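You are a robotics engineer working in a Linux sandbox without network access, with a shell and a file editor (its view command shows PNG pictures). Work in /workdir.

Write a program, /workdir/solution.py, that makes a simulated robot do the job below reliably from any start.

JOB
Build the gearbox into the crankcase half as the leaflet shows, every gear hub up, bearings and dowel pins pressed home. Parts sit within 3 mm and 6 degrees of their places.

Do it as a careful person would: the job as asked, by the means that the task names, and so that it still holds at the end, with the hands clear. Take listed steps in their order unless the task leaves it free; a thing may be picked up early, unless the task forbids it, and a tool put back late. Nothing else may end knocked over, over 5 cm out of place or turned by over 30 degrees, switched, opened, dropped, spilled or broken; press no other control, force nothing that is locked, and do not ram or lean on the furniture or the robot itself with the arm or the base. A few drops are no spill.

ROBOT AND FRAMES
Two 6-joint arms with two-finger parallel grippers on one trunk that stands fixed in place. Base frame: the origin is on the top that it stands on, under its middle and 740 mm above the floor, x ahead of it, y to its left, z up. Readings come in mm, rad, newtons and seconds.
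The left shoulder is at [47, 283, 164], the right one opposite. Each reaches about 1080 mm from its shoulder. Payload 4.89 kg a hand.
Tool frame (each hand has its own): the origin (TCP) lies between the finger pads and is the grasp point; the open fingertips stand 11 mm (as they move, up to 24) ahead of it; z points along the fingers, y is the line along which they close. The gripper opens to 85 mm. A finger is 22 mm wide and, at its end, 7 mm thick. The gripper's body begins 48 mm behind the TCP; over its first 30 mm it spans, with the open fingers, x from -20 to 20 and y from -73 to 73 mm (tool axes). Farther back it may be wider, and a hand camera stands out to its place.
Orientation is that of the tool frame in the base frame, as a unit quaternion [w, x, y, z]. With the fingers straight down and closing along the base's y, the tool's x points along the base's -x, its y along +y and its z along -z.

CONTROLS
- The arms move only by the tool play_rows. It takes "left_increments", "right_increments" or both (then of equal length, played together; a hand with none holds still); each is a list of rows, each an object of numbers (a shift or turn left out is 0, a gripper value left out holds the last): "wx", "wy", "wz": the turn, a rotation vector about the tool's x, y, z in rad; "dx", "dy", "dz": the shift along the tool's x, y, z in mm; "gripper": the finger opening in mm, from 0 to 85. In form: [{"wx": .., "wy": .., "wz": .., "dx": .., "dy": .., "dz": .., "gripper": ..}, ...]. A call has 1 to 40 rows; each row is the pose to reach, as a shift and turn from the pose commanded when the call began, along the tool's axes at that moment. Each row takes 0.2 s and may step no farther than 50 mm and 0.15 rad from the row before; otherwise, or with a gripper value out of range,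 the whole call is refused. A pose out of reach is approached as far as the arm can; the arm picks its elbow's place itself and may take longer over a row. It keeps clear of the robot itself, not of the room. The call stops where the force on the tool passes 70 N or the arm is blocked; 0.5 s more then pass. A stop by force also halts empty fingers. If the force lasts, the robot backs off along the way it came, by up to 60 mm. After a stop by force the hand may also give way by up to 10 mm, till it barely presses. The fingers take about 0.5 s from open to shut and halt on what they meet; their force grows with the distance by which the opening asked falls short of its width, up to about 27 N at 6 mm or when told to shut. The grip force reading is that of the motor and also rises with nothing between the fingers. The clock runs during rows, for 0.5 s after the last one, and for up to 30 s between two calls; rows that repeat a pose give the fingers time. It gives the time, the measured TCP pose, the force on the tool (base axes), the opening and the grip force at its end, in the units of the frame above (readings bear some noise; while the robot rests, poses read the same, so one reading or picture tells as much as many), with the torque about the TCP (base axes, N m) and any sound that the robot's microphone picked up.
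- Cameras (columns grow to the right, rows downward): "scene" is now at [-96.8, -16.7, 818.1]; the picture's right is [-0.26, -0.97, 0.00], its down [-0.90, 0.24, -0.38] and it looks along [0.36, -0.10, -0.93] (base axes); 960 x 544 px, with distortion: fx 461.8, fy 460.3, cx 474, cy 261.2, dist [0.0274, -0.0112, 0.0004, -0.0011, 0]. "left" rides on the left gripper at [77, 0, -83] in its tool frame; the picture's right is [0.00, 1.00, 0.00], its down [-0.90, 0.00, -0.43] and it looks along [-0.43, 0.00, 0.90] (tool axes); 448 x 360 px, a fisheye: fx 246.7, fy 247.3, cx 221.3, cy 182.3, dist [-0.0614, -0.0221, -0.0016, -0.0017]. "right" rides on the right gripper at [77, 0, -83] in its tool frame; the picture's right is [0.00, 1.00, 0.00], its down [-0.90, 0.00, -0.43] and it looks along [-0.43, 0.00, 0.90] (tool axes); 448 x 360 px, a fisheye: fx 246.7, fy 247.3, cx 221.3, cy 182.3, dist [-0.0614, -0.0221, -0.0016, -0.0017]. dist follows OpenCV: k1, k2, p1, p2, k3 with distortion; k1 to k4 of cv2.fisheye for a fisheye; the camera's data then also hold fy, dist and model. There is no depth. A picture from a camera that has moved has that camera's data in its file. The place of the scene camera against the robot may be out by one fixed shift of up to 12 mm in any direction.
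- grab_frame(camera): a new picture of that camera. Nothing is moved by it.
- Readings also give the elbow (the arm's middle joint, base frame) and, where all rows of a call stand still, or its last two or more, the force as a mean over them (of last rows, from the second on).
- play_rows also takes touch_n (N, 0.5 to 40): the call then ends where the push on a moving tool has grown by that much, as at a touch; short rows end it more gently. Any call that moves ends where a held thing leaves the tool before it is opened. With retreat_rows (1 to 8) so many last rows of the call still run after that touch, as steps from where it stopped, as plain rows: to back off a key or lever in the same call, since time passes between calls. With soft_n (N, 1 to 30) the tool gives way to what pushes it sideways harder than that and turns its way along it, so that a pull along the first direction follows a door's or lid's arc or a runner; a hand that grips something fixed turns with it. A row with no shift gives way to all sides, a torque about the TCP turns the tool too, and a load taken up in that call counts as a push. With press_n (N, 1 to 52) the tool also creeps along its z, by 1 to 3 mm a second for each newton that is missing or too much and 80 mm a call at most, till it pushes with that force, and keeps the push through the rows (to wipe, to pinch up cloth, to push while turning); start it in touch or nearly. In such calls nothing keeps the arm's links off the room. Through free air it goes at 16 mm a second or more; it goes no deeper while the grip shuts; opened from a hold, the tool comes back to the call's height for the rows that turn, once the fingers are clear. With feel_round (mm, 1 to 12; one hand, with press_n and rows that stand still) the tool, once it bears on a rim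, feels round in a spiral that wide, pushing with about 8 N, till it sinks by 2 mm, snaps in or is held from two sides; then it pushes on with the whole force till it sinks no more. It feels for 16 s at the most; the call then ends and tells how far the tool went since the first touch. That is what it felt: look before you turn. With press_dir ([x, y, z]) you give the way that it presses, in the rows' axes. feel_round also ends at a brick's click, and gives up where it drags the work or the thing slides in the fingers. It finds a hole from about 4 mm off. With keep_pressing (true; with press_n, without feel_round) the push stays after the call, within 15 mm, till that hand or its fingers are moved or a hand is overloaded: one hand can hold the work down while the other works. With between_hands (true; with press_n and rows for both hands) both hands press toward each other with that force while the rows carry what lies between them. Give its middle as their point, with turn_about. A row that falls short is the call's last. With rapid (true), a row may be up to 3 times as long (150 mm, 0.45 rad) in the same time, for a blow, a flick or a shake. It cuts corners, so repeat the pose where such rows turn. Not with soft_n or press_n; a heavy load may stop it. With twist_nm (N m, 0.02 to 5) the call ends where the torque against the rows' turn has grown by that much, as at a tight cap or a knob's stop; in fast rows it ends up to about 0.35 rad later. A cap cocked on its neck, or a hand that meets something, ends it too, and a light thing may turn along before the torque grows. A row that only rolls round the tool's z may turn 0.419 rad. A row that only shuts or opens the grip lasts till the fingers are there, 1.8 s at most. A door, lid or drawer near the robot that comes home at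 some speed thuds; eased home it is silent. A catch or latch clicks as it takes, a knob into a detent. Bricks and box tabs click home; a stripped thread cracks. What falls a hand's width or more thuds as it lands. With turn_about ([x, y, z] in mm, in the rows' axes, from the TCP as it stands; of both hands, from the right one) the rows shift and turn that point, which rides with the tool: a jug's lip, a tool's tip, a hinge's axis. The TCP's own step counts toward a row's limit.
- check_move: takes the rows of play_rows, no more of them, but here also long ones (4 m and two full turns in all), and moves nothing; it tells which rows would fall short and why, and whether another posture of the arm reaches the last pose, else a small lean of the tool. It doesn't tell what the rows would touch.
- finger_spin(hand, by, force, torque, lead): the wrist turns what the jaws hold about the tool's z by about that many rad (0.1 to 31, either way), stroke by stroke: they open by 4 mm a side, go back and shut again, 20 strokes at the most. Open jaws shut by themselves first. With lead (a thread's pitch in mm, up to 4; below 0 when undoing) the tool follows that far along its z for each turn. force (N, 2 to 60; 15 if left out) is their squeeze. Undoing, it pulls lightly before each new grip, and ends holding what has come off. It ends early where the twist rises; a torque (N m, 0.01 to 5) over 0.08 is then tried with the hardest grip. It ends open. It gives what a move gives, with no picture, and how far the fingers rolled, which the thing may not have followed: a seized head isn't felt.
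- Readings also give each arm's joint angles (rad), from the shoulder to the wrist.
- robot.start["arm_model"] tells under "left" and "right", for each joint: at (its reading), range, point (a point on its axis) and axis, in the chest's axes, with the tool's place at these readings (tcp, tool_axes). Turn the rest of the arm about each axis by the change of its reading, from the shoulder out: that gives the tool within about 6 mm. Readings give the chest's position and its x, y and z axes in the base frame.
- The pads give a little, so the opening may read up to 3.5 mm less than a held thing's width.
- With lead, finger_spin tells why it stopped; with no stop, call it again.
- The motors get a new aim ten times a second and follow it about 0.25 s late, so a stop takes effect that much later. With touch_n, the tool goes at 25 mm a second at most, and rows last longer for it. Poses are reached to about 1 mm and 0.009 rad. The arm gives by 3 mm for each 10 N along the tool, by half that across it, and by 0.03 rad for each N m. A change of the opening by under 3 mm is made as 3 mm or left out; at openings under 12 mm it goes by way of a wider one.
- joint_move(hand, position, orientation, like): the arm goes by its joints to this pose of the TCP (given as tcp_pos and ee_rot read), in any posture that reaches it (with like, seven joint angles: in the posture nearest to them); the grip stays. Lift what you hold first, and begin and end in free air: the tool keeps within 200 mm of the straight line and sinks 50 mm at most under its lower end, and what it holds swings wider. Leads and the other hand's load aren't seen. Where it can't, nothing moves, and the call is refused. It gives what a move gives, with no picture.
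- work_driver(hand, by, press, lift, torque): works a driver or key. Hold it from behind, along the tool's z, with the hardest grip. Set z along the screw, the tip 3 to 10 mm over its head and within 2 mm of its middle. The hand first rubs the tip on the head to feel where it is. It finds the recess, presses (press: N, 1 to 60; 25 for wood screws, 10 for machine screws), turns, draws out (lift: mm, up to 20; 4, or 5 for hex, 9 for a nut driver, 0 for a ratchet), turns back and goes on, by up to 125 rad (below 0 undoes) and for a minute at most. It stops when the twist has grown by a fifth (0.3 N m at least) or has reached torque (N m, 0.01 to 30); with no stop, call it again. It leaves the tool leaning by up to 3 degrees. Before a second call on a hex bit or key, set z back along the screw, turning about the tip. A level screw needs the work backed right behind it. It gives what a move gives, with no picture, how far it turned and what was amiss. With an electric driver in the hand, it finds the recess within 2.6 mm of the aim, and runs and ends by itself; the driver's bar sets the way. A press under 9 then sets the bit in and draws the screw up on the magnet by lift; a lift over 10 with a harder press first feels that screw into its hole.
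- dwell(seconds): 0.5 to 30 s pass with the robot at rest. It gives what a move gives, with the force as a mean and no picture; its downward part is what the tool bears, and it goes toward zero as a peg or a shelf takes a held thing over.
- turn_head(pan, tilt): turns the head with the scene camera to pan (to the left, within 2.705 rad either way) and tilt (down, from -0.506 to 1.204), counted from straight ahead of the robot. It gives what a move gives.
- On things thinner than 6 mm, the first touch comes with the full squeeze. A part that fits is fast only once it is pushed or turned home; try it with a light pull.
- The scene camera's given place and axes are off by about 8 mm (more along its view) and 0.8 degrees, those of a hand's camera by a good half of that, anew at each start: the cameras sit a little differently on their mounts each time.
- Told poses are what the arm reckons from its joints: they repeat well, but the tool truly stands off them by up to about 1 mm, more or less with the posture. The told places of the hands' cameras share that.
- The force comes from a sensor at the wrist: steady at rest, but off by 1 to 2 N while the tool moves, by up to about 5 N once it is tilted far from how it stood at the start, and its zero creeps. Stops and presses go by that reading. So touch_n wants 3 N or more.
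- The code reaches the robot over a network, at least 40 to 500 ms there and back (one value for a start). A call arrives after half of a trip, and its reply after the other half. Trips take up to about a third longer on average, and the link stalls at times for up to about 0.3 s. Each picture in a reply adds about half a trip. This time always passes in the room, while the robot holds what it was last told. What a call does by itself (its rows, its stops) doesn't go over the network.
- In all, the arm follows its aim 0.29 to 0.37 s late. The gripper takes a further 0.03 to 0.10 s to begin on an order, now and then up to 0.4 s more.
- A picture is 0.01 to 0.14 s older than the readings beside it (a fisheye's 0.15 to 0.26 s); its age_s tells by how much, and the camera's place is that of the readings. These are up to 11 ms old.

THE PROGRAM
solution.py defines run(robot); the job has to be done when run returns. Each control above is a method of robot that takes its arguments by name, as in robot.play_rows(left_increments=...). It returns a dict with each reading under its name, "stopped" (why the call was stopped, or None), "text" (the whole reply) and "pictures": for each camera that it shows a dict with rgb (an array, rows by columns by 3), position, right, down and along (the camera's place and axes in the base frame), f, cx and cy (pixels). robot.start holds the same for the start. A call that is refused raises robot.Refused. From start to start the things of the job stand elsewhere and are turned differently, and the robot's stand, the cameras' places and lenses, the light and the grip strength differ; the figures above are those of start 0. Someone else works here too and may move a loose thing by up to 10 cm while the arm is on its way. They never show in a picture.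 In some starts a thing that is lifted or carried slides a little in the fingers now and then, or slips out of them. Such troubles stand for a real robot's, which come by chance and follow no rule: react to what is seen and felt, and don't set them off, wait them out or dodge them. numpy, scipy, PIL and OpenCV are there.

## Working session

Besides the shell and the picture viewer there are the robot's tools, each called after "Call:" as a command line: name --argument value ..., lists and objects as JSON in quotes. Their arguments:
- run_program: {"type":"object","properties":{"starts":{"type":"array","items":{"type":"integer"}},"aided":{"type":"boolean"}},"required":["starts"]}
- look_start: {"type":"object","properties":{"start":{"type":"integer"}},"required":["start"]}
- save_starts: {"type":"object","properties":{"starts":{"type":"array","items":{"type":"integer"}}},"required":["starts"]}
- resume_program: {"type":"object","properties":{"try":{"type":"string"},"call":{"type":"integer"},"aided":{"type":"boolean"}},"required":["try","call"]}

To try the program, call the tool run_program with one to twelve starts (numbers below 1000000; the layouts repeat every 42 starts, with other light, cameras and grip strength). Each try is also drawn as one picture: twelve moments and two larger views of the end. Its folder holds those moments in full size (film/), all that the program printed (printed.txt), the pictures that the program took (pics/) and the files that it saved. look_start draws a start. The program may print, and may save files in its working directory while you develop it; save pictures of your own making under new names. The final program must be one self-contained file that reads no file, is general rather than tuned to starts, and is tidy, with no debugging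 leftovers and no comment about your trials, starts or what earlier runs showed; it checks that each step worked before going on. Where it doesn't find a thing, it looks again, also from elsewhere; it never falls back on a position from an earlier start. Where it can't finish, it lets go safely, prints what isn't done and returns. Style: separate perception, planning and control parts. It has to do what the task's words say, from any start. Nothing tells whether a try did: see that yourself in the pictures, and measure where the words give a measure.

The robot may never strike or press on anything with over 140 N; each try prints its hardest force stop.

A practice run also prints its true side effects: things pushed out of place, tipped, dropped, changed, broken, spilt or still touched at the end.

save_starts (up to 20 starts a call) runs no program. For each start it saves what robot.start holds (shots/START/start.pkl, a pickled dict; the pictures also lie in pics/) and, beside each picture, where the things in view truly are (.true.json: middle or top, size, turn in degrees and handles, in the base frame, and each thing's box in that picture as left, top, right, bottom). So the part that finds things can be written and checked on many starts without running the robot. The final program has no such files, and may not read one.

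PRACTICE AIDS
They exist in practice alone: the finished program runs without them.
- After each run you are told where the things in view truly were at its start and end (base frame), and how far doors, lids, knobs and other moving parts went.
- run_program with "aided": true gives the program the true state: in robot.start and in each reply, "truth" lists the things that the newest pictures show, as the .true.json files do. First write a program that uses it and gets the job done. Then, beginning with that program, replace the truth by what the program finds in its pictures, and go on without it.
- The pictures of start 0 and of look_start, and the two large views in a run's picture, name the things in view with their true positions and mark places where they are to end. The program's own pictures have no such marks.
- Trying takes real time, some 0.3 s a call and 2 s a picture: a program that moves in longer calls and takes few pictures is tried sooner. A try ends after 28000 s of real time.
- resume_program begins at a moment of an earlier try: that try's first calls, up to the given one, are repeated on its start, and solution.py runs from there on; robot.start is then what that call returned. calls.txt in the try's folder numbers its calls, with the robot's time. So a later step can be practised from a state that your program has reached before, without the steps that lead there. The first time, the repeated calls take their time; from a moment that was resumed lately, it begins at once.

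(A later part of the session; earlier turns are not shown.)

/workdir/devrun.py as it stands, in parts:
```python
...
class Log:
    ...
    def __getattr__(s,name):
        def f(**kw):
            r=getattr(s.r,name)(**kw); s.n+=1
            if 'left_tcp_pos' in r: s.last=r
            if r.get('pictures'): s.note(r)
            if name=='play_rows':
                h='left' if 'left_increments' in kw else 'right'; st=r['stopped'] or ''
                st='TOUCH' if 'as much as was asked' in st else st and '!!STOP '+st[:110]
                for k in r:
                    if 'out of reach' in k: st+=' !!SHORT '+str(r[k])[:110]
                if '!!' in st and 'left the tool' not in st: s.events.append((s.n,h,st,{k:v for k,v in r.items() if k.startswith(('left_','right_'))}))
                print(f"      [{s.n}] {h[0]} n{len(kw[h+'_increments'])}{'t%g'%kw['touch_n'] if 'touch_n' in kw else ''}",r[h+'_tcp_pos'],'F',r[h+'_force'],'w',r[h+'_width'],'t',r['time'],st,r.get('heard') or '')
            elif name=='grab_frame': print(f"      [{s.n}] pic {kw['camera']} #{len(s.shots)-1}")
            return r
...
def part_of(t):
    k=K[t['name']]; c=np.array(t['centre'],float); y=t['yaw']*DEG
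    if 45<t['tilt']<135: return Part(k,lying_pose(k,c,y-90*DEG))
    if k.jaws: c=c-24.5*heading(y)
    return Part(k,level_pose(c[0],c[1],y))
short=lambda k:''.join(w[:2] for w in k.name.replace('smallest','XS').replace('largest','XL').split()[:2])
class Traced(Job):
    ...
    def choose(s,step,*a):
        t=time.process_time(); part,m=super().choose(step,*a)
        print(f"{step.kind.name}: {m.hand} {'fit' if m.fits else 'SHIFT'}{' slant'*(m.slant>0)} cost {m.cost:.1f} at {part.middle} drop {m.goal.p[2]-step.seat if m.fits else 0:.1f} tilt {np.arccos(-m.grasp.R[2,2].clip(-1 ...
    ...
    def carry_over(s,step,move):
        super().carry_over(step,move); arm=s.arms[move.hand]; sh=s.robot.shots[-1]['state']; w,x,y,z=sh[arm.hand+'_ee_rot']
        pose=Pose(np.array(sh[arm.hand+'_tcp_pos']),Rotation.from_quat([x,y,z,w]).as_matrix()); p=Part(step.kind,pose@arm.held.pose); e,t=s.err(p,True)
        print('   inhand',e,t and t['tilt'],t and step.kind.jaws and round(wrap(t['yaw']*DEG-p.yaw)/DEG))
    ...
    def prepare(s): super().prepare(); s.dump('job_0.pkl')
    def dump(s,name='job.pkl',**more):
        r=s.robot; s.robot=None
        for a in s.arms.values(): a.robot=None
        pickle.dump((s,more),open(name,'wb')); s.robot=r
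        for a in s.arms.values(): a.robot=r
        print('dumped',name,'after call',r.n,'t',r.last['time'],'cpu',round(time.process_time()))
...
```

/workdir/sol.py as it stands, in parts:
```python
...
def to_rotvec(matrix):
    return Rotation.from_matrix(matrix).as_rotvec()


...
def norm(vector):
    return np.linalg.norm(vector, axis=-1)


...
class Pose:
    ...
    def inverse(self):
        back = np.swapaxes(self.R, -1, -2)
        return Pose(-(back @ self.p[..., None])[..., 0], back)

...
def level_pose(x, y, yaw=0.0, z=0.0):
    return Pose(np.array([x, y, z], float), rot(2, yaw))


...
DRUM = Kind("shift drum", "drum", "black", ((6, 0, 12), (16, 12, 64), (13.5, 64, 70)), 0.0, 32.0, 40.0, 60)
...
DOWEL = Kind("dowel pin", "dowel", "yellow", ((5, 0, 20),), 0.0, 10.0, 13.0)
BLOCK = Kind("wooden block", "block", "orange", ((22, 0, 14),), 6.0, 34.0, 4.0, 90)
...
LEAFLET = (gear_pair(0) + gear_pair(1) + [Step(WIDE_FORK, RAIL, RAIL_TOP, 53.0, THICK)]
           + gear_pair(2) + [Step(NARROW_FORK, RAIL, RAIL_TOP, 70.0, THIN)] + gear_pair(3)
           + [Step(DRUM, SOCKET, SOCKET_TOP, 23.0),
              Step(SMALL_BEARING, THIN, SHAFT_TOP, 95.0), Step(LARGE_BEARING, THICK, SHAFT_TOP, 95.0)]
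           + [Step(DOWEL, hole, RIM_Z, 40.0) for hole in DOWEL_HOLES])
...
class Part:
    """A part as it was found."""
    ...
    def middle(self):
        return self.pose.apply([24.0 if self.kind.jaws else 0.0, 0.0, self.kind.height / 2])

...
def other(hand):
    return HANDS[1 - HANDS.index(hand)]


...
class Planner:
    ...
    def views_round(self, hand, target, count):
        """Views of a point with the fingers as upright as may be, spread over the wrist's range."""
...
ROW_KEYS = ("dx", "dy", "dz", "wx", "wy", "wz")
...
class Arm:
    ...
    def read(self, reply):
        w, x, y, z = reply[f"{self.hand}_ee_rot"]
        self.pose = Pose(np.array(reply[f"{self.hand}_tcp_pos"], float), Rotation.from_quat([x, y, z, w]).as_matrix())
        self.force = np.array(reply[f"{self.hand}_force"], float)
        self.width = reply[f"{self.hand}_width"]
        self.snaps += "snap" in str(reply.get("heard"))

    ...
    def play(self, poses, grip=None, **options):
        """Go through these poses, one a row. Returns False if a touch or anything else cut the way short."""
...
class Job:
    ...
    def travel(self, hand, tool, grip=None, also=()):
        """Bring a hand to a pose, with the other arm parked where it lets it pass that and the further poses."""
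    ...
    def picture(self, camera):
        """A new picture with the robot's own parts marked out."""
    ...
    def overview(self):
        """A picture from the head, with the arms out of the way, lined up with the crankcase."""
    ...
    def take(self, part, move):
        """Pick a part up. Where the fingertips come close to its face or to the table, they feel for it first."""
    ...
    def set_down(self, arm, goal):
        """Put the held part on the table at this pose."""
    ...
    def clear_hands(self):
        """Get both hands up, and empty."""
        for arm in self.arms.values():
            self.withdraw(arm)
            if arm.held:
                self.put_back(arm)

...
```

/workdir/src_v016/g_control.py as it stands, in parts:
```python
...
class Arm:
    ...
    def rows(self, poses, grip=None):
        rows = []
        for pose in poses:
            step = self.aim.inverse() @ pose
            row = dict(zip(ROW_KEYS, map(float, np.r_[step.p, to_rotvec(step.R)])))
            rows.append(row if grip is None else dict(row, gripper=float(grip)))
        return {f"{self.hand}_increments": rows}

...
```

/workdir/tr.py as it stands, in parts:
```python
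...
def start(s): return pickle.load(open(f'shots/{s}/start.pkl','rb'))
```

```bash
cd /workdir; sort -n o1.txt o2.txt | sed 's/ [lr][0-9] / . /g; s/ [lr][0-9] / . /g' | cut -c1-200
```

```text
0 [155. -42.] lr . . . . . . [smsi l12] . . . . . . . l6+4 34
1 [304. 408.] lr . . [smbl r12] . . . . . . . [shdr l12] . . . [dopi r31s] 32
2 [255. 158.] lr . . [smbl l12] . . . . . . . [shdr l15] . . l5+4 . 35
3 [305. 207.] lr . . . . . . . . . . . [smba r13s] . l5+4 [dopi r27s] 31
4 [305. 208.] lr . . . . [wish l27] . . . [XLbl l12] . [shdr l12] . . . l10+4 41
5 [255. 157.] lr . . . . . [labl l12] . . . . . . . . [dopi r12U] 27
6 [205.   8.] lr . . [smbl r15] . . . [smsi r18] . . . . . . . r6+4 34
7 [305. 208.] lr . . [smbl r16] . . . . . . . . . . . . 31
8 [305. 207.] lr . . . . . . . . . . . . . . . 27
9 [255. 157.] lr . . . . . . . . . . [shdr l15] . . . l6+4 30
10 [ 205. -192.] lr . [XLsi r15] . [lasi r18] . . [smsi r12] . . . . . . r6+4 [dopi r9] 34
11 [205.   8.] lr . . [smbl r12] . . . [smsi r12] . . . . . . . r6+4 44
12 [255. 158.] lr . . . . . . . . . . . . . . . 21
13 [304. 208.] lr . . [smbl l15] . . . . . . . . . . l10+4 l10 24
14 [205.   8.] lr . [XLsi r12] . [lasi r12] . . [smsi r15] . . . . . . . r9+4 33
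15 [255. 158.] lr . . . . . [labl l16s] . . . [XSsi l12] l0(~) . . l5+4 [dopi r27s] 38
16 [254. 158.] lr . . . . . . . . . . . . . . . 15
17 [204.   7.] lr . . . [lasi r12] . . [smsi r15] . . . . . . . . 28
18 [305. 207.] lr . . . . . . . . . . . . . . [dopi r9] 28
19 [205.   8.] lr . . . . . . [smsi r19] . . . . . . . [dopi r9] 32
20 [205.   8.] lr . . . . . . [smsi r12] . . . . . [laba r12] . l7+3 34
21 [205. 108.] lr . . . . . . . . . . . . [laba l23] . . 38
22 [255. 108.] lr [XSbl r15] . . . . . . . . . . . . . r5+4 29
23 [305. 208.] lr . . . . . . . . . . . . . . l6+4 27
24 [305. 208.] lr . . . . . . . . . . . [smba r17s] . . l7+4 22
25 [ 205. -192.] lr . . . [lasi r15] . . [smsi r15] . . . . . . . [dopi l10U] 25
26 [204. -92.] lr r10 . . [lasi r12] . . [smsi r15] . . . . . . . r5+4 24
27 [204. -92.] lr . . . [lasi r12] . . [smsi r12] . [XLbl r14s] [XSsi r15] . . . . [dopi r9] 40
28 [205.   7.] lr . [XLsi r12] . . . . [smsi r15] . . . . . . . [dopi l12U] 29
29 [205. -92.] lr . . [smbl r12] . [wish r15] . . . . . . [smba r16s] . . . 33
30 [205.   8.] lr . . . . . . [smsi r20s] . . [XSsi r15] . . . . . 29
31 [255. 108.] lr . . . . . . . . . . . . . l5+4 l7+4 29
32 [204.   8.] lr . . . . . . . [nash r12] . . . [smba r15] . . l11+4 30
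33 [205.   8.] lr . [XLsi r12] . [lasi r18] . . . . . . . . . . [dopi l13] 45
34 [ 204. -192.] lr . . . [lasi r15] . . [smsi r12] . . [XSsi r12] . . . l5+4 [dopi r13U] 21
35 [304. 208.] lr . . . . . [labl r18s] . . . . . . . . . 27
36 [204.   8.] lr r12 . . . . . [smsi r15] . . . . . . l5+4 [dopi l12U] 26
37 [205. -92.] lr . . . [lasi r15] . . [smsi r12] . . [XSsi r12] . . . . . 36
38 [204. -92.] lr . . . [lasi r16s] [wish r15] . [smsi r19s] . . . . [smba r15] [laba r14] . . 39
39 [204.   8.] lr [XSbl r20s] . [smbl r14] . . . [smsi r18] . . . . . . . l7+3 35
40 [205.   8.] lr . . . . . . [smsi r15] . . . . . . l5+4 r12 41
41 [205. -42.] lr [XSbl r12] . . . . . . . . [XSsi r12] . . . . r7+4 36
```

```bash
cd /workdir; head -5 runs/024_start101/calls.txt | cut -c1-300; for s in 101 103 105; do echo == $s; cat runs/024_start$s/printed.txt; grep -n -B4 "left the tool" runs/024_start$s/calls.txt | cut -c1-200 | head -60; done
```

```text
1 3.3 s play_rows
2 6.6 s play_rows
3 6.9 s grab_frame
4 8.6 s turn_head
5 10.2 s play_rows
== 101
the small black gear has slipped out; trying again
the small black gear has slipped out; trying again
the wide shift fork has slipped out; trying again
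the wide shift fork is not where it was; trying again
Stopped: the wide shift fork is not to be found.
Not done: wide shift fork, large black gear, small silver gear, narrow shift fork, largest black gear, smallest silver gear, shift drum, small ball bearing, large ball bearing, dowel pin, dowel pin
== 103
the small black gear has slipped out; trying again
the dowel pin does not go into its place; trying again
the dowel pin does not go into its place; trying again
The gearbox is built.
== 105
the narrow shift fork has slipped out; trying again
The gearbox is built.
```

```bash
cd /workdir
cat > x3.py <<'EOF'
from devrun import *
class Fell(Exception): pass
def truth_of(j,kind,hand,where):
    r=j.robot
    for cam in (hand,'scene'):
        r.grab_frame(camera=cam); o=r.seen.get(kind.name,[])
        if len(o)>=(2 if kind is DOWEL else 1) or o and norm(o[0]['centre'][:2]-where[:2])<120: return min(o,key=lambda t:norm(t['centre'][:2]-where[:2]))
@logged
def run(r):
    j=Traced(r); j.prepare(); rng=np.random.default_rng(int(r.start['left_tcp_pos'][0]*10)); records=[]
    for step in LEAFLET:
        try:
            for _ in range(3):
                part,move=j.choose(step,[],None); j.take(part,move); arm=j.arms[move.hand]
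                if move.fits: break
                j.set_down(arm,move.goal)
            kind=step.kind; hand=move.hand; play=arm.play; share=rng.uniform(0.15,1.0)
            def cut(poses,*a,**k):
                del arm.play; poses=list(poses)[:40]; arm.held=None; n=int(np.clip(share*len(poses),1,len(poses)-2))
                steps=[arm.aim.inverse()@p for p in poses[:n+3]]; rows=[dict(zip(ROW_KEYS,map(float,np.r_[t.p,to_rotvec(t.R)]))) for t in steps]; rows[n-1]['gripper']=min(arm.width+10,85)
                arm.read(r.play_rows(**{hand+'_increments':rows})); arm.aim=arm.pose; arm.play([arm.aim]*4,0); raise Fell(poses[n-1].p)
            arm.play=cut
            try: j.carry_over(step,move)
            except Fell as e: where=e.args[0]
            t=truth_of(j,kind,hand,where)
            if t is None: j.overview(); t=truth_of(j,kind,hand,where)
            if t is None: print('DROP',short(kind),f'{share:.2f}',where-j.room.case.p,'UNSEEN'); continue
            c=np.array(t['centre'],float); lying=45<t['tilt']<135
            flat=(t['tilt']<4 or kind.family in('bearing','dowel') and t['tilt']>176) and abs(c[2]-kind.height/2)<1.2 or kind in(DOWEL,DRUM) and abs(t['tilt']-90)<8 and abs(c[2]-kind.radius)<1.5
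            print('DROP',short(kind),f'{share:.2f}',where-j.room.case.p,'->',c-j.room.case.p,t['tilt'],'flat' if flat else 'ASKEW')
            if flat: j.room.loose.append(part_of(t)) if kind is not DOWEL else None
            else:
                j.room.loose.append(Part(replace(kind,name='x',slices=((kind.radius+8+20*bool(kind.jaws),0,c[2]+15),),jaws=0.0),level_pose(*c[:2])))
                r.tag='askew'; first=len(r.shots); j.overview()
                h,views=max(((h,j.planner.views_round(h,c,3)) for h in (hand,other(hand))),key=lambda v:len(v[1]))
                for tool in views:
                    with suppress(Trouble): j.travel(h,tool,85.0); j.picture(h)
                j.dump(f'askew_{len(records)}.pkl',shots=(first,len(r.shots)),truth=t,kind=kind.name,where=where); records.append(t); r.tag=''
                j.room.loose.pop(); j.room.loose=[p for p in j.room.loose if norm(p.middle[:2]-c[:2])>p.kind.radius+kind.radius+10 or p.kind is BLOCK]
            j.clear_hands()
        except Trouble as e:
            print('TROUBLE',e); arm.__dict__.pop('play',None); j.clear_hands()
EOF
cat > solution.py <<'EOF'
import sys; sys.path.insert(0,"/workdir")
from x3 import run
EOF
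python -c "import x3"
```

```text
(no output)
```

Call:
run_program --starts '[8,12,16,7,23,31]' --aided true

```text
start 8: the program ran to its end; ended at 160 s after 64 calls; force stops 0; side effects: none; picture: runs/028_start8/film.png
truly, at the start (base frame, mm): smallest black gear middle [347.0, 414.0, 9.0], turned -87.0 degrees; largest silver gear middle [494.0, -185.0, 9.0], turned 119.0 degrees; small black gear middle [489.0, 507.0, 9.0], turned -114.0 degrees; large silver gear middle [416.0, 64.0, 9.0], turned -38.0 degrees; large black gear middle [310.0, 343.0, 9.0], turned -121.0 degrees; small silver gear middle [244.0, -160.0, 9.0], turned -41.0 degrees; largest black gear middle [275.0, 434.0, 9.0], turned 139.0 degrees; smallest silver gear middle [104.0, 135.0, 9.0], turned -23.0 degrees; wide shift fork middle [464.0, 167.0, 8.0], turned 170.0 degrees; narrow shift fork middle [220.0, 345.0, 8.0], turned -158.0 degrees; shift drum middle [449.0, 376.0, 35.0], turned 32.0 degrees; small ball bearing middle [381.0, 462.0, 5.0], turned -180.0 degrees; large ball bearing middle [383.0, -95.0, 6.0], turned 172.0 degrees; dowel pin middle [419.0, 494.0, 5.0], turned 171.0 degrees; dowel pin middle [315.0, 561.0, 5.0], turned -22.0 degrees; gearbox leaflet middle [629.0, 204.0, 133.0], turned -90.0 degrees
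truly, at the end (base frame, mm): largest silver gear middle [494.0, -185.0, 9.0], turned 119.0 degrees; small black gear middle [489.0, 507.0, 9.0], turned -114.0 degrees; large silver gear middle [416.0, 64.0, 9.0], turned -38.0 degrees; large black gear middle [310.0, 343.0, 9.0], turned -121.0 degrees; small silver gear middle [244.0, -160.0, 9.0], turned -41.0 degrees; largest black gear middle [275.0, 434.0, 9.0], turned 139.0 degrees; smallest silver gear middle [104.0, 135.0, 9.0], turned -23.0 degrees; wide shift fork middle [464.0, 167.0, 8.0], turned 170.0 degrees; narrow shift fork middle [220.0, 345.0, 8.0], turned -158.0 degrees; small ball bearing middle [381.0, 462.0, 5.0], turned -180.0 degrees; large ball bearing middle [383.0, -95.0, 6.0], turned 172.0 degrees; dowel pin middle [419.0, 494.0, 5.0], turned 171.0 degrees; dowel pin middle [315.0, 561.0, 5.0], turned -22.0 degrees; red spring middle [493.0, -295.0, 14.0], turned 90.0 degrees; red spring middle [438.0, -295.0, 14.0], turned 90.0 degrees; red spring middle [493.0, -345.0, 14.0], turned 90.0 degrees
CRASH

start 12: the program ran to its end; ended at 133 s after 56 calls; force stops 0; side effects: none; picture: runs/028_start12/film.png
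truly, at the start (base frame, mm): smallest black gear middle [326.0, 506.0, 9.0], turned 102.0 degrees; largest silver gear middle [526.0, -180.0, 9.0], turned 24.0 degrees; small black gear middle [225.0, 317.0, 9.0], turned -30.0 degrees; large silver gear middle [134.0, 67.0, 9.0], turned 125.0 degrees; large black gear middle [106.0, 227.0, 9.0], turned -131.0 degrees; small silver gear middle [197.0, -205.0, 9.0], turned -39.0 degrees; largest black gear middle [324.0, 336.0, 9.0], turned 142.0 degrees; smallest silver gear middle [246.0, -80.0, 9.0], turned 4.0 degrees; wide shift fork middle [426.0, 64.0, 8.0], turned -61.0 degrees; narrow shift fork middle [513.0, 405.0, 8.0], turned -156.0 degrees; shift drum middle [380.0, 551.0, 35.0], turned -37.0 degrees; small ball bearing middle [262.0, 436.0, 5.0], turned 4.0 degrees; large ball bearing middle [252.0, -10.0, 6.0], turned -149.0 degrees; dowel pin middle [430.0, 480.0, 5.0], turned 20.0 degrees; dowel pin middle [546.0, 515.0, 5.0], turned -167.0 degrees; gearbox leaflet middle [589.0, 142.0, 133.0], turned -90.0 degrees
truly, at the end (base frame, mm): smallest black gear middle [429.0, 393.0, 9.0], turned 171.0 degrees; largest silver gear middle [526.0, -180.0, 9.0], turned 24.0 degrees; small black gear middle [225.0, 317.0, 9.0], turned -30.0 degrees; large silver gear middle [134.0, 67.0, 9.0], turned 125.0 degrees; large black gear middle [106.0, 227.0, 9.0], turned -131.0 degrees; small silver gear middle [197.0, -205.0, 9.0], turned -39.0 degrees; largest black gear middle [324.0, 336.0, 9.0], turned 142.0 degrees; smallest silver gear middle [246.0, -80.0, 9.0], turned 4.0 degrees; wide shift fork middle [426.0, 64.0, 8.0], turned -61.0 degrees; narrow shift fork middle [513.0, 405.0, 8.0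], turned -156.0 degrees; shift drum middle [380.0, 551.0, 35.0], turned -37.0 degrees; small ball bearing middle [262.0, 436.0, 5.0], turned 4.0 degrees; large ball bearing middle [252.0, -10.0, 6.0], turned -149.0 degrees; red spring middle [443.0, -345.0, 14.0], turned 90.0 degrees; red spring middle [388.0, -345.0, 14.0], turned 90.0 degrees; red spring middle [443.0, -395.0, 14.0], turned 90.0 degrees
CRASH

start 16: the program ran to its end; ended at 123 s after 50 calls; force stops 0; side effects: none; picture: runs/028_start16/film.png
truly, at the start (base frame, mm): smallest black gear middle [310.0, 542.0, 9.0], turned -134.0 degrees; largest silver gear middle [491.0, -163.0, 9.0], turned -140.0 degrees; small black gear middle [279.0, 355.0, 9.0], turned -110.0 degrees; large silver gear middle [287.0, -91.0, 9.0], turned -133.0 degrees; large black gear middle [371.0, 284.0, 9.0], turned 8.0 degrees; small silver gear middle [154.0, -202.0, 9.0], turned 26.0 degrees; largest black gear middle [363.0, 393.0, 9.0], turned 156.0 degrees; smallest silver gear middle [160.0, 96.0, 9.0], turned -157.0 degrees; wide shift fork middle [485.0, 441.0, 8.0], turned 168.0 degrees; narrow shift fork middle [393.0, 52.0, 8.0], turned 144.0 degrees; shift drum middle [404.0, 495.0, 35.0], turned -178.0 degrees; small ball bearing middle [284.0, 432.0, 5.0], turned -12.0 degrees; large ball bearing middle [178.0, 12.0, 6.0], turned -101.0 degrees; dowel pin middle [189.0, 350.0, 5.0], turned -49.0 degrees; dowel pin middle [329.0, 465.0, 5.0], turned -93.0 degrees; gearbox leaflet middle [578.0, 145.0, 133.0], turned -91.0 degrees
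truly, at the end (base frame, mm): smallest black gear middle [314.0, 603.0, 9.0], turned 126.0 degrees; largest silver gear middle [491.0, -163.0, 9.0], turned -140.0 degrees; small black gear middle [279.0, 355.0, 9.0], turned -110.0 degrees; large silver gear middle [287.0, -91.0, 9.0], turned -133.0 degrees; large black gear middle [371.0, 284.0, 9.0], turned 8.0 degrees; small silver gear middle [154.0, -202.0, 9.0], turned 26.0 degrees; largest black gear middle [363.0, 393.0, 9.0], turned 156.0 degrees; smallest silver gear middle [160.0, 96.0, 9.0], turned -157.0 degrees; wide shift fork middle [485.0, 441.0, 8.0], turned 168.0 degrees; narrow shift fork middle [393.0, 52.0, 8.0], turned 144.0 degrees; shift drum middle [404.0, 495.0, 35.0], turned -178.0 degrees; small ball bearing middle [284.0, 432.0, 5.0], turned -12.0 degrees; large ball bearing middle [178.0, 12.0, 6.0], turned -101.0 degrees; dowel pin middle [189.0, 350.0, 5.0], turned -49.0 degrees; dowel pin middle [329.0, 465.0, 5.0], turned -93.0 degrees
CRASH

start 7: the program ran to its end; ended at 157 s after 73 calls; force stops 0; side effects: none; picture: runs/028_start7/film.png
truly, at the start (base frame, mm): smallest black gear middle [378.0, 59.0, 9.0], turned 129.0 degrees; largest silver gear middle [372.0, -77.0, 9.0], turned 9.0 degrees; small black gear middle [113.0, 310.0, 9.0], turned -23.0 degrees; large silver gear middle [106.0, -1.0, 9.0], turned -97.0 degrees; large black gear middle [105.0, 230.0, 9.0], turned 49.0 degrees; small silver gear middle [233.0, -72.0, 9.0], turned -25.0 degrees; largest black gear middle [426.0, 463.0, 9.0], turned -121.0 degrees; smallest silver gear middle [563.0, -70.0, 9.0], turned -122.0 degrees; wide shift fork middle [463.0,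 111.0, 8.0], turned 32.0 degrees; narrow shift fork middle [456.0, 14.0, 8.0], turned 177.0 degrees; shift drum middle [452.0, 316.0, 35.0], turned -127.0 degrees; small ball bearing middle [198.0, 355.0, 5.0], turned 101.0 degrees; large ball bearing middle [146.0, 143.0, 6.0], turned 130.0 degrees; dowel pin middle [289.0, 406.0, 5.0], turned 173.0 degrees; dowel pin middle [297.0, 367.0, 5.0], turned -48.0 degrees; gearbox leaflet middle [629.0, 214.0, 133.0], turned -92.0 degrees
truly, at the end (base frame, mm): smallest black gear middle [334.0, 222.0, 35.0], turned 110.0 degrees; largest silver gear middle [376.0, -48.0, 9.0], turned 21.0 degrees; small black gear middle [113.0, 310.0, 9.0], turned -23.0 degrees; large silver gear middle [106.0, -1.0, 9.0], turned -97.0 degrees; large black gear middle [105.0, 230.0, 9.0], turned 49.0 degrees; small silver gear middle [233.0, -72.0, 9.0], turned -25.0 degrees; largest black gear middle [426.0, 463.0, 9.0], turned -121.0 degrees; smallest silver gear middle [563.0, -70.0, 9.0], turned -122.0 degrees; narrow shift fork middle [456.0, 14.0, 8.0], turned 177.0 degrees; shift drum middle [452.0, 316.0, 35.0], turned -127.0 degrees; small ball bearing middle [198.0, 355.0, 5.0], turned 101.0 degrees; large ball bearing middle [146.0, 143.0, 6.0], turned 130.0 degrees; dowel pin middle [289.0, 406.0, 5.0], turned 173.0 degrees; dowel pin middle [297.0, 367.0, 5.0], turned -48.0 degrees
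CRASH

start 23: the program ran to its end; ended at 124 s after 54 calls; force stops 0; side effects: none; picture: runs/028_start23/film.png
truly, at the start (base frame, mm): smallest black gear middle [172.0, 262.0, 9.0], turned 137.0 degrees; largest silver gear middle [421.0, -161.0, 9.0], turned 7.0 degrees; small black gear middle [479.0, 317.0, 9.0], turned -131.0 degrees; large silver gear middle [223.0, -17.0, 9.0], turned -90.0 degrees; large black gear middle [326.0, 39.0, 9.0], turned -126.0 degrees; small silver gear middle [211.0, -162.0, 9.0], turned -70.0 degrees; largest black gear middle [421.0, 405.0, 9.0], turned 1.0 degrees; smallest silver gear middle [175.0, 135.0, 9.0], turned -148.0 degrees; wide shift fork middle [482.0, 147.0, 8.0], turned -71.0 degrees; narrow shift fork middle [361.0, 542.0, 8.0], turned -30.0 degrees; shift drum middle [426.0, 225.0, 35.0], turned 28.0 degrees; small ball bearing middle [519.0, 550.0, 5.0], turned -39.0 degrees; large ball bearing middle [403.0, 32.0, 6.0], turned 37.0 degrees; dowel pin middle [546.0, 480.0, 5.0], turned 109.0 degrees; dowel pin middle [225.0, 524.0, 5.0], turned -129.0 degrees; gearbox leaflet middle [635.0, 209.0, 133.0], turned -89.0 degrees
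truly, at the end (base frame, mm): smallest black gear middle [234.0, 252.0, 9.0], turned -175.0 degrees; largest silver gear middle [421.0, -161.0, 9.0], turned 7.0 degrees; small black gear middle [479.0, 317.0, 9.0], turned -131.0 degrees; large silver gear middle [223.0, -17.0, 9.0], turned -90.0 degrees; large black gear middle [326.0, 39.0, 9.0], turned -126.0 degrees; small silver gear middle [211.0, -162.0, 9.0], turned -70.0 degrees; smallest silver gear middle [175.0, 135.0, 9.0], turned -148.0 degrees; wide shift fork middle [482.0, 147.0, 8.0], turned -71.0 degrees; shift drum middle [426.0, 225.0, 35.0], turned 28.0 degrees; large ball bearing middle [403.0, 32.0, 6.0], turned 37.0 degrees; dowel pin middle [225.0, 524.0, 5.0], turned -129.0 degrees; red spring middle [438.0, -295.0, 14.0], turned 90.0 degrees; red spring middle [493.0, -295.0, 14.0], turned 90.0 degrees; red spring middle [438.0, -345.0, 14.0], turned 90.0 degrees; red spring middle [493.0, -345.0, 14.0], turned 90.0 degrees; bright steel plate middle [323.0, -362.0, 10.0], turned 97.0 degrees
CRASH

start 31: the program ran to its end; ended at 132 s after 54 calls; force stops 0; side effects: none; picture: runs/028_start31/film.png
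truly, at the start (base frame, mm): smallest black gear middle [404.0, 141.0, 9.0], turned -22.0 degrees; largest silver gear middle [385.0, -270.0, 9.0], turned -151.0 degrees; small black gear middle [452.0, 353.0, 9.0], turned 113.0 degrees; large silver gear middle [264.0, -45.0, 9.0], turned 82.0 degrees; large black gear middle [329.0, 294.0, 9.0], turned 140.0 degrees; small silver gear middle [126.0, -153.0, 9.0], turned -138.0 degrees; largest black gear middle [355.0, 393.0, 9.0], turned 106.0 degrees; smallest silver gear middle [282.0, -158.0, 9.0], turned -53.0 degrees; wide shift fork middle [411.0, 56.0, 8.0], turned -97.0 degrees; narrow shift fork middle [404.0, -86.0, 8.0], turned 126.0 degrees; shift drum middle [224.0, 364.0, 35.0], turned -165.0 degrees; small ball bearing middle [133.0, 262.0, 5.0], turned -72.0 degrees; large ball bearing middle [222.0, -261.0, 6.0], turned 130.0 degrees; dowel pin middle [441.0, 462.0, 5.0], turned -63.0 degrees; dowel pin middle [518.0, 341.0, 5.0], turned 148.0 degrees; gearbox leaflet middle [590.0, 85.0, 133.0], turned -92.0 degrees
truly, at the end (base frame, mm): smallest black gear middle [379.0, 137.0, 9.0], turned 3.0 degrees; largest silver gear middle [385.0, -270.0, 9.0], turned -151.0 degrees; small black gear middle [452.0, 353.0, 9.0], turned 113.0 degrees; large silver gear middle [264.0, -45.0, 9.0], turned 82.0 degrees; large black gear middle [329.0, 294.0, 9.0], turned 140.0 degrees; small silver gear middle [126.0, -153.0, 9.0], turned -138.0 degrees; largest black gear middle [355.0, 393.0, 9.0], turned 106.0 degrees; smallest silver gear middle [282.0, -158.0, 9.0], turned -53.0 degrees; wide shift fork middle [411.0, 56.0, 8.0], turned -97.0 degrees; narrow shift fork middle [404.0, -86.0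, 8.0], turned 126.0 degrees; shift drum middle [224.0, 364.0, 35.0], turned -165.0 degrees; small ball bearing middle [133.0, 262.0, 5.0], turned -72.0 degrees; large ball bearing middle [222.0, -261.0, 6.0], turned 130.0 degrees; dowel pin middle [441.0, 462.0, 5.0], turned -63.0 degrees; red spring middle [388.0, -395.0, 14.0], turned 90.0 degrees; red spring middle [443.0, -395.0, 14.0], turned 90.0 degrees
CRASH
```

```bash
cd /workdir; tail -9 runs/028_start8/log.txt | cut -c1-200; grep -h DROP runs/028_*/log.txt
```

```text
    room.loose = take_stock([picture], room, self.expected(), [part])
                 ~~~~~~~~~~^^^^^^^^^^^^^^^^^^^^^^^^^^^^^^^^^^^^^^^^^^
  File "/workdir/sol.py", line 1070, in take_stock
    parts = likeliest(room, [judged(pictures, room, part) for part in room.loose if part not in known], kinds, known)
                             ~~~~~~^^^^^^^^^^^^^^^^^^^^^^
  File "/workdir/sol.py", line 1048, in judged
    score = np.average([view.score for view in views], weights=[view.pixel ** -2 for view in views])
                                                                ~~~~~~~~~~~^^~~~
ZeroDivisionError: 0.0 cannot be raised to a negative power
DROP XSbl 0.49 [ 87.6 186.  172. ] -> [173.5 235.4   9. ] 0 flat
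DROP XSbl 0.48 [-67.5  44.2 171.9] -> [-71.   44.1   9. ] 0 flat
DROP XSbl 0.23 [123.   29.7 127.9] -> [124.3  30.1   9. ] 0 flat
DROP XSbl 0.54 [ 48.3 -51.  174.1] -> [29.6 13.8 35. ] 90 ASKEW
DROP XLsi 0.23 [  67.6 -229.4  136.3] -> [  71.6 -256.2    9. ] 0 flat
DROP XSbl 0.73 [ 23.2  72.5 162.3] -> [ 40.  141.3   9. ] 0 flat
```

```bash
cd /workdir; sed -i 's/if flat: j.room.loose.append(part_of(t)) if kind is not DOWEL else None/if flat: j.room.loose+=[replace(part_of(t),pixel=1.0)]*(kind is not DOWEL)/; s/j.room.loose.append(Part(replace(kind,name=.x.,slices=((kind.radius+8+20\*bool(kind.jaws),0,c\[2\]+15),),jaws=0.0),level_pose(\*c\[:2\])))/j.room.loose.append(Part(BLOCK,level_pose(*c[:2],0,c[2]),1.0,1.0))/' x3.py; grep -n "loose" x3.py | cut -c1-200
```

```text
31:            if flat: j.room.loose+=[replace(part_of(t),pixel=1.0)]*(kind is not DOWEL)
33:                j.room.loose.append(Part(BLOCK,level_pose(*c[:2],0,c[2]),1.0,1.0))
39:                j.room.loose.pop(); j.room.loose=[p for p in j.room.loose if norm(p.middle[:2]-c[:2])>p.kind.radius+kind.radius+10 or p.kind is BLOCK]
```

Call:
run_program --starts '[8,12,16,7,23,31]' --aided true

```text
start 8: the program ran to its end; ended at 631 s after 288 calls; force stops 0; side effects: none; picture: runs/029_start8/film.png
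truly, at the start (base frame, mm): smallest black gear middle [347.0, 414.0, 9.0], turned -87.0 degrees; largest silver gear middle [494.0, -185.0, 9.0], turned 119.0 degrees; small black gear middle [489.0, 507.0, 9.0], turned -114.0 degrees; large silver gear middle [416.0, 64.0, 9.0], turned -38.0 degrees; large black gear middle [310.0, 343.0, 9.0], turned -121.0 degrees; small silver gear middle [244.0, -160.0, 9.0], turned -41.0 degrees; largest black gear middle [275.0, 434.0, 9.0], turned 139.0 degrees; smallest silver gear middle [104.0, 135.0, 9.0], turned -23.0 degrees; wide shift fork middle [464.0, 167.0, 8.0], turned 170.0 degrees; narrow shift fork middle [220.0, 345.0, 8.0], turned -158.0 degrees; shift drum middle [449.0, 376.0, 35.0], turned 32.0 degrees; small ball bearing middle [381.0, 462.0, 5.0], turned -180.0 degrees; large ball bearing middle [383.0, -95.0, 6.0], turned 172.0 degrees; dowel pin middle [419.0, 494.0, 5.0], turned 171.0 degrees; dowel pin middle [315.0, 561.0, 5.0], turned -22.0 degrees; gearbox leaflet middle [629.0, 204.0, 133.0], turned -90.0 degrees
truly, at the end (base frame, mm): largest silver gear middle [479.0, -100.0, 9.0], turned 129.0 degrees; small black gear middle [416.0, 332.0, 9.0], turned -43.0 degrees; large silver gear middle [405.0, -48.0, 9.0], turned -105.0 degrees; large black gear middle [314.0, 284.0, 57.0], turned -128.0 degrees; small silver gear middle [317.0, 123.0, 57.0], turned 7.0 degrees; largest black gear middle [248.0, 463.0, 9.0], turned 159.0 degrees; smallest silver gear middle [127.0, 131.0, 9.0], turned -16.0 degrees; wide shift fork middle [484.0, 202.0, 8.0], turned 36.0 degrees; narrow shift fork middle [236.0, 377.0, 8.0], turned -72.0 degrees; shift drum middle [429.0, 298.0, 35.0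], turned 9.0 degrees; small ball bearing middle [363.0, 336.0, 5.0], turned -179.0 degrees; large ball bearing middle [381.0, -96.0, 6.0], turned 174.0 degrees; dowel pin middle [398.0, 385.0, 5.0], turned -120.0 degrees; gearbox leaflet middle [629.0, 204.0, 133.0], turned -90.0 degrees

start 12: the program ran to its end; ended at 648 s after 309 calls; force stops 0; side effects: none; picture: runs/029_start12/film.png
truly, at the start (base frame, mm): smallest black gear middle [326.0, 506.0, 9.0], turned 102.0 degrees; largest silver gear middle [526.0, -180.0, 9.0], turned 24.0 degrees; small black gear middle [225.0, 317.0, 9.0], turned -30.0 degrees; large silver gear middle [134.0, 67.0, 9.0], turned 125.0 degrees; large black gear middle [106.0, 227.0, 9.0], turned -131.0 degrees; small silver gear middle [197.0, -205.0, 9.0], turned -39.0 degrees; largest black gear middle [324.0, 336.0, 9.0], turned 142.0 degrees; smallest silver gear middle [246.0, -80.0, 9.0], turned 4.0 degrees; wide shift fork middle [426.0, 64.0, 8.0], turned -61.0 degrees; narrow shift fork middle [513.0, 405.0, 8.0], turned -156.0 degrees; shift drum middle [380.0, 551.0, 35.0], turned -37.0 degrees; small ball bearing middle [262.0, 436.0, 5.0], turned 4.0 degrees; large ball bearing middle [252.0, -10.0, 6.0], turned -149.0 degrees; dowel pin middle [430.0, 480.0, 5.0], turned 20.0 degrees; dowel pin middle [546.0, 515.0, 5.0], turned -167.0 degrees; gearbox leaflet middle [589.0, 142.0, 133.0], turned -90.0 degrees
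truly, at the end (base frame, mm): smallest black gear middle [343.0, 350.0, 19.0], turned 166.0 degrees; largest silver gear middle [442.0, -47.0, 9.0], turned 65.0 degrees; small black gear middle [237.0, 424.0, 9.0], turned 22.0 degrees; large silver gear middle [148.0, 75.0, 9.0], turned 49.0 degrees; large black gear middle [158.0, 221.0, 9.0], turned -153.0 degrees; small silver gear middle [207.0, -190.0, 9.0], turned -42.0 degrees; largest black gear middle [324.0, 336.0, 9.0], turned 142.0 degrees; smallest silver gear middle [260.0, -39.0, 17.0], turned 7.0 degrees; wide shift fork middle [264.0, 112.0, 33.0], turned -160.0 degrees; narrow shift fork middle [555.0, 438.0, 4.0], turned 156.0 degrees; shift drum middle [416.0, 402.0, 35.0], turned -53.0 degrees; small ball bearing middle [240.0, 374.0, 5.0], turned -11.0 degrees; large ball bearing middle [252.0, -10.0, 6.0], turned -149.0 degrees; dowel pin middle [399.0, 141.0, 5.0], turned -172.0 degrees; dowel pin middle [269.0, 203.0, 27.0], turned -155.0 degrees; gearbox leaflet middle [598.0, 146.0, 133.0], turned -89.0 degrees

start 16: the program ran to its end; ended at 598 s after 277 calls; force stops 0; side effects: gb a3 was dropped, not set down; gb bearing b was dropped, not set down; gb fork b was dropped, not set down; picture: runs/029_start16/film.png
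truly, at the start (base frame, mm): smallest black gear middle [310.0, 542.0, 9.0], turned -134.0 degrees; largest silver gear middle [491.0, -163.0, 9.0], turned -140.0 degrees; small black gear middle [279.0, 355.0, 9.0], turned -110.0 degrees; large silver gear middle [287.0, -91.0, 9.0], turned -133.0 degrees; large black gear middle [371.0, 284.0, 9.0], turned 8.0 degrees; small silver gear middle [154.0, -202.0, 9.0], turned 26.0 degrees; largest black gear middle [363.0, 393.0, 9.0], turned 156.0 degrees; smallest silver gear middle [160.0, 96.0, 9.0], turned -157.0 degrees; wide shift fork middle [485.0, 441.0, 8.0], turned 168.0 degrees; narrow shift fork middle [393.0, 52.0, 8.0], turned 144.0 degrees; shift drum middle [404.0, 495.0, 35.0], turned -178.0 degrees; small ball bearing middle [284.0, 432.0, 5.0], turned -12.0 degrees; large ball bearing middle [178.0, 12.0, 6.0], turned -101.0 degrees; dowel pin middle [189.0, 350.0, 5.0], turned -49.0 degrees; dowel pin middle [329.0, 465.0, 5.0], turned -93.0 degrees; gearbox leaflet middle [578.0, 145.0, 133.0], turned -91.0 degrees
truly, at the end (base frame, mm): smallest black gear middle [302.0, 450.0, 12.0], turned -60.0 degrees; largest silver gear middle [376.0, 30.0, 12.0], turned -21.0 degrees; small black gear middle [269.0, 607.0, 9.0], turned 155.0 degrees; large silver gear middle [273.0, 98.0, 52.0], turned -90.0 degrees; large black gear middle [451.0, 202.0, 9.0], turned -51.0 degrees; small silver gear middle [238.0, 111.0, 60.0], turned 26.0 degrees; largest black gear middle [361.0, 391.0, 9.0], turned 159.0 degrees; smallest silver gear middle [39.0, 94.0, 9.0], turned 0.0 degrees; wide shift fork middle [409.0, 251.0, 8.0], turned -1.0 degrees; narrow shift fork middle [410.0, 51.0, 8.0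], turned 143.0 degrees; shift drum middle [380.0, 348.0, 16.0], turned 129.0 degrees; small ball bearing middle [280.0, 350.0, 5.0], turned -28.0 degrees; large ball bearing middle [126.0, 16.0, 6.0], turned -60.0 degrees; dowel pin middle [189.0, 350.0, 5.0], turned -49.0 degrees; dowel pin middle [290.0, 438.0, 5.0], turned 56.0 degrees

start 7: the program ran to its end; ended at 680 s after 318 calls; force stops 1, the hardest at 70 N; side effects: gb a2 on the floor; gb b4 was dropped, not set down; gb a2 was dropped, not set down; gb b2 was dropped, not set down; picture: runs/029_start7/film.png
truly, at the start (base frame, mm): smallest black gear middle [378.0, 59.0, 9.0], turned 129.0 degrees; largest silver gear middle [372.0, -77.0, 9.0], turned 9.0 degrees; small black gear middle [113.0, 310.0, 9.0], turned -23.0 degrees; large silver gear middle [106.0, -1.0, 9.0], turned -97.0 degrees; large black gear middle [105.0, 230.0, 9.0], turned 49.0 degrees; small silver gear middle [233.0, -72.0, 9.0], turned -25.0 degrees; largest black gear middle [426.0, 463.0, 9.0], turned -121.0 degrees; smallest silver gear middle [563.0, -70.0, 9.0], turned -122.0 degrees; wide shift fork middle [463.0, 111.0, 8.0], turned 32.0 degrees; narrow shift fork middle [456.0, 14.0, 8.0], turned 177.0 degrees; shift drum middle [452.0, 316.0, 35.0], turned -127.0 degrees; small ball bearing middle [198.0, 355.0, 5.0], turned 101.0 degrees; large ball bearing middle [146.0, 143.0, 6.0], turned 130.0 degrees; dowel pin middle [289.0, 406.0, 5.0], turned 173.0 degrees; dowel pin middle [297.0, 367.0, 5.0], turned -48.0 degrees; gearbox leaflet middle [629.0, 214.0, 133.0], turned -92.0 degrees
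truly, at the end (base frame, mm): smallest black gear middle [314.0, 150.0, 35.0], turned -87.0 degrees; largest silver gear middle [373.0, -43.0, 9.0], turned 17.0 degrees; small black gear middle [-1975.0, 524.0, -722.0], turned -15.0 degrees; large silver gear middle [254.0, -148.0, 9.0], turned 60.0 degrees; large black gear middle [157.0, 237.0, 9.0], turned 64.0 degrees; small silver gear middle [283.0, -18.0, 9.0], turned -27.0 degrees; largest black gear middle [408.0, 389.0, 9.0], turned -92.0 degrees; smallest silver gear middle [411.0, 86.0, 11.0], turned -107.0 degrees; wide shift fork middle [381.0, 74.0, 4.0], turned 115.0 degrees; narrow shift fork middle [437.0, 99.0, 8.0], turned 107.0 degrees; shift drum middle [507.0, 205.0, 16.0], turned 42.0 degrees; small ball bearing middle [131.0, 295.0, 5.0], turned 6.0 degrees; large ball bearing middle [236.0, 154.0, 20.0], turned 109.0 degrees; dowel pin middle [365.0, 392.0, 5.0], turned -46.0 degrees; gearbox leaflet middle [629.0, 214.0, 133.0], turned -92.0 degrees; red spring middle [438.0, -295.0, 14.0], turned 90.0 degrees

start 23: the program ran to its end; ended at 627 s after 299 calls; force stops 0; side effects: gb b2 on the floor; gb b2 was dropped, not set down; gb b1 was dropped, not set down; gb a2 was dropped, not set down; gb b3 was dropped, not set down; gb b4 was dropped, not set down; picture: runs/029_start23/film.png
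truly, at the start (base frame, mm): smallest black gear middle [172.0, 262.0, 9.0], turned 137.0 degrees; largest silver gear middle [421.0, -161.0, 9.0], turned 7.0 degrees; small black gear middle [479.0, 317.0, 9.0], turned -131.0 degrees; large silver gear middle [223.0, -17.0, 9.0], turned -90.0 degrees; large black gear middle [326.0, 39.0, 9.0], turned -126.0 degrees; small silver gear middle [211.0, -162.0, 9.0], turned -70.0 degrees; largest black gear middle [421.0, 405.0, 9.0], turned 1.0 degrees; smallest silver gear middle [175.0, 135.0, 9.0], turned -148.0 degrees; wide shift fork middle [482.0, 147.0, 8.0], turned -71.0 degrees; narrow shift fork middle [361.0, 542.0, 8.0], turned -30.0 degrees; shift drum middle [426.0, 225.0, 35.0], turned 28.0 degrees; small ball bearing middle [519.0, 550.0, 5.0], turned -39.0 degrees; large ball bearing middle [403.0, 32.0, 6.0], turned 37.0 degrees; dowel pin middle [546.0, 480.0, 5.0], turned 109.0 degrees; dowel pin middle [225.0, 524.0, 5.0], turned -129.0 degrees; gearbox leaflet middle [635.0, 209.0, 133.0], turned -89.0 degrees
truly, at the end (base frame, mm): smallest black gear middle [242.0, 261.0, 9.0], turned -174.0 degrees; largest silver gear middle [389.0, 45.0, 20.0], turned 46.0 degrees; small black gear middle [393.0, 269.0, 9.0], turned -131.0 degrees; large black gear middle [325.0, 213.0, 34.0], turned 28.0 degrees; small silver gear middle [309.0, 13.0, 9.0], turned -52.0 degrees; largest black gear middle [419.0, 398.0, 9.0], turned 4.0 degrees; smallest silver gear middle [24.0, 93.0, 9.0], turned -40.0 degrees; wide shift fork middle [376.0, 96.0, 13.0], turned -151.0 degrees; narrow shift fork middle [392.0, 489.0, 8.0], turned 14.0 degrees; shift drum middle [363.0, 185.0, 45.0], turned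 122.0 degrees; small ball bearing middle [422.0, 315.0, 5.0], turned -52.0 degrees; large ball bearing middle [403.0, 32.0, 6.0], turned 37.0 degrees; dowel pin middle [253.0, 550.0, 5.0], turned 135.0 degrees; dowel pin middle [414.0, 348.0, 5.0], turned 119.0 degrees; gearbox leaflet middle [635.0, 209.0, 133.0], turned -89.0 degrees

start 31: the program ran to its end; ended at 695 s after 314 calls; force stops 0; side effects: gb drum was dropped, not set down; gb a2 was dropped, not set down; gb bearing b was dropped, not set down; gb b3 was dropped, not set down; gb b1 was dropped, not set down; picture: runs/029_start31/film.png
truly, at the start (base frame, mm): smallest black gear middle [404.0, 141.0, 9.0], turned -22.0 degrees; largest silver gear middle [385.0, -270.0, 9.0], turned -151.0 degrees; small black gear middle [452.0, 353.0, 9.0], turned 113.0 degrees; large silver gear middle [264.0, -45.0, 9.0], turned 82.0 degrees; large black gear middle [329.0, 294.0, 9.0], turned 140.0 degrees; small silver gear middle [126.0, -153.0, 9.0], turned -138.0 degrees; largest black gear middle [355.0, 393.0, 9.0], turned 106.0 degrees; smallest silver gear middle [282.0, -158.0, 9.0], turned -53.0 degrees; wide shift fork middle [411.0, 56.0, 8.0], turned -97.0 degrees; narrow shift fork middle [404.0, -86.0, 8.0], turned 126.0 degrees; shift drum middle [224.0, 364.0, 35.0], turned -165.0 degrees; small ball bearing middle [133.0, 262.0, 5.0], turned -72.0 degrees; large ball bearing middle [222.0, -261.0, 6.0], turned 130.0 degrees; dowel pin middle [441.0, 462.0, 5.0], turned -63.0 degrees; dowel pin middle [518.0, 341.0, 5.0], turned 148.0 degrees; gearbox leaflet middle [590.0, 85.0, 133.0], turned -92.0 degrees
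truly, at the end (base frame, mm): smallest black gear middle [385.0, 137.0, 9.0], turned 2.0 degrees; largest silver gear middle [333.0, -73.0, 9.0], turned -115.0 degrees; small black gear middle [357.0, 186.0, 9.0], turned 120.0 degrees; large silver gear middle [267.0, -40.0, 9.0], turned 88.0 degrees; large black gear middle [300.0, 135.0, 33.0], turned 113.0 degrees; small silver gear middle [221.0, -39.0, 15.0], turned -95.0 degrees; largest black gear middle [274.0, 161.0, 53.0], turned -174.0 degrees; smallest silver gear middle [286.0, -82.0, 19.0], turned -47.0 degrees; wide shift fork middle [441.0, 31.0, 4.0], turned -84.0 degrees; narrow shift fork middle [387.0, -18.0, 8.0], turned 80.0 degrees; shift drum middle [302.0, 288.0, 16.0], turned 179.0 degrees; small ball bearing middle [126.0, 265.0, 5.0], turned -171.0 degrees; large ball bearing middle [272.0, -54.0, 28.0], turned 146.0 degrees; dowel pin middle [419.0, 346.0, 5.0], turned -5.0 degrees; dowel pin middle [286.0, 63.0, 27.0], turned -180.0 degrees; gearbox leaflet middle [590.0, 85.0, 133.0], turned -92.0 degrees
```

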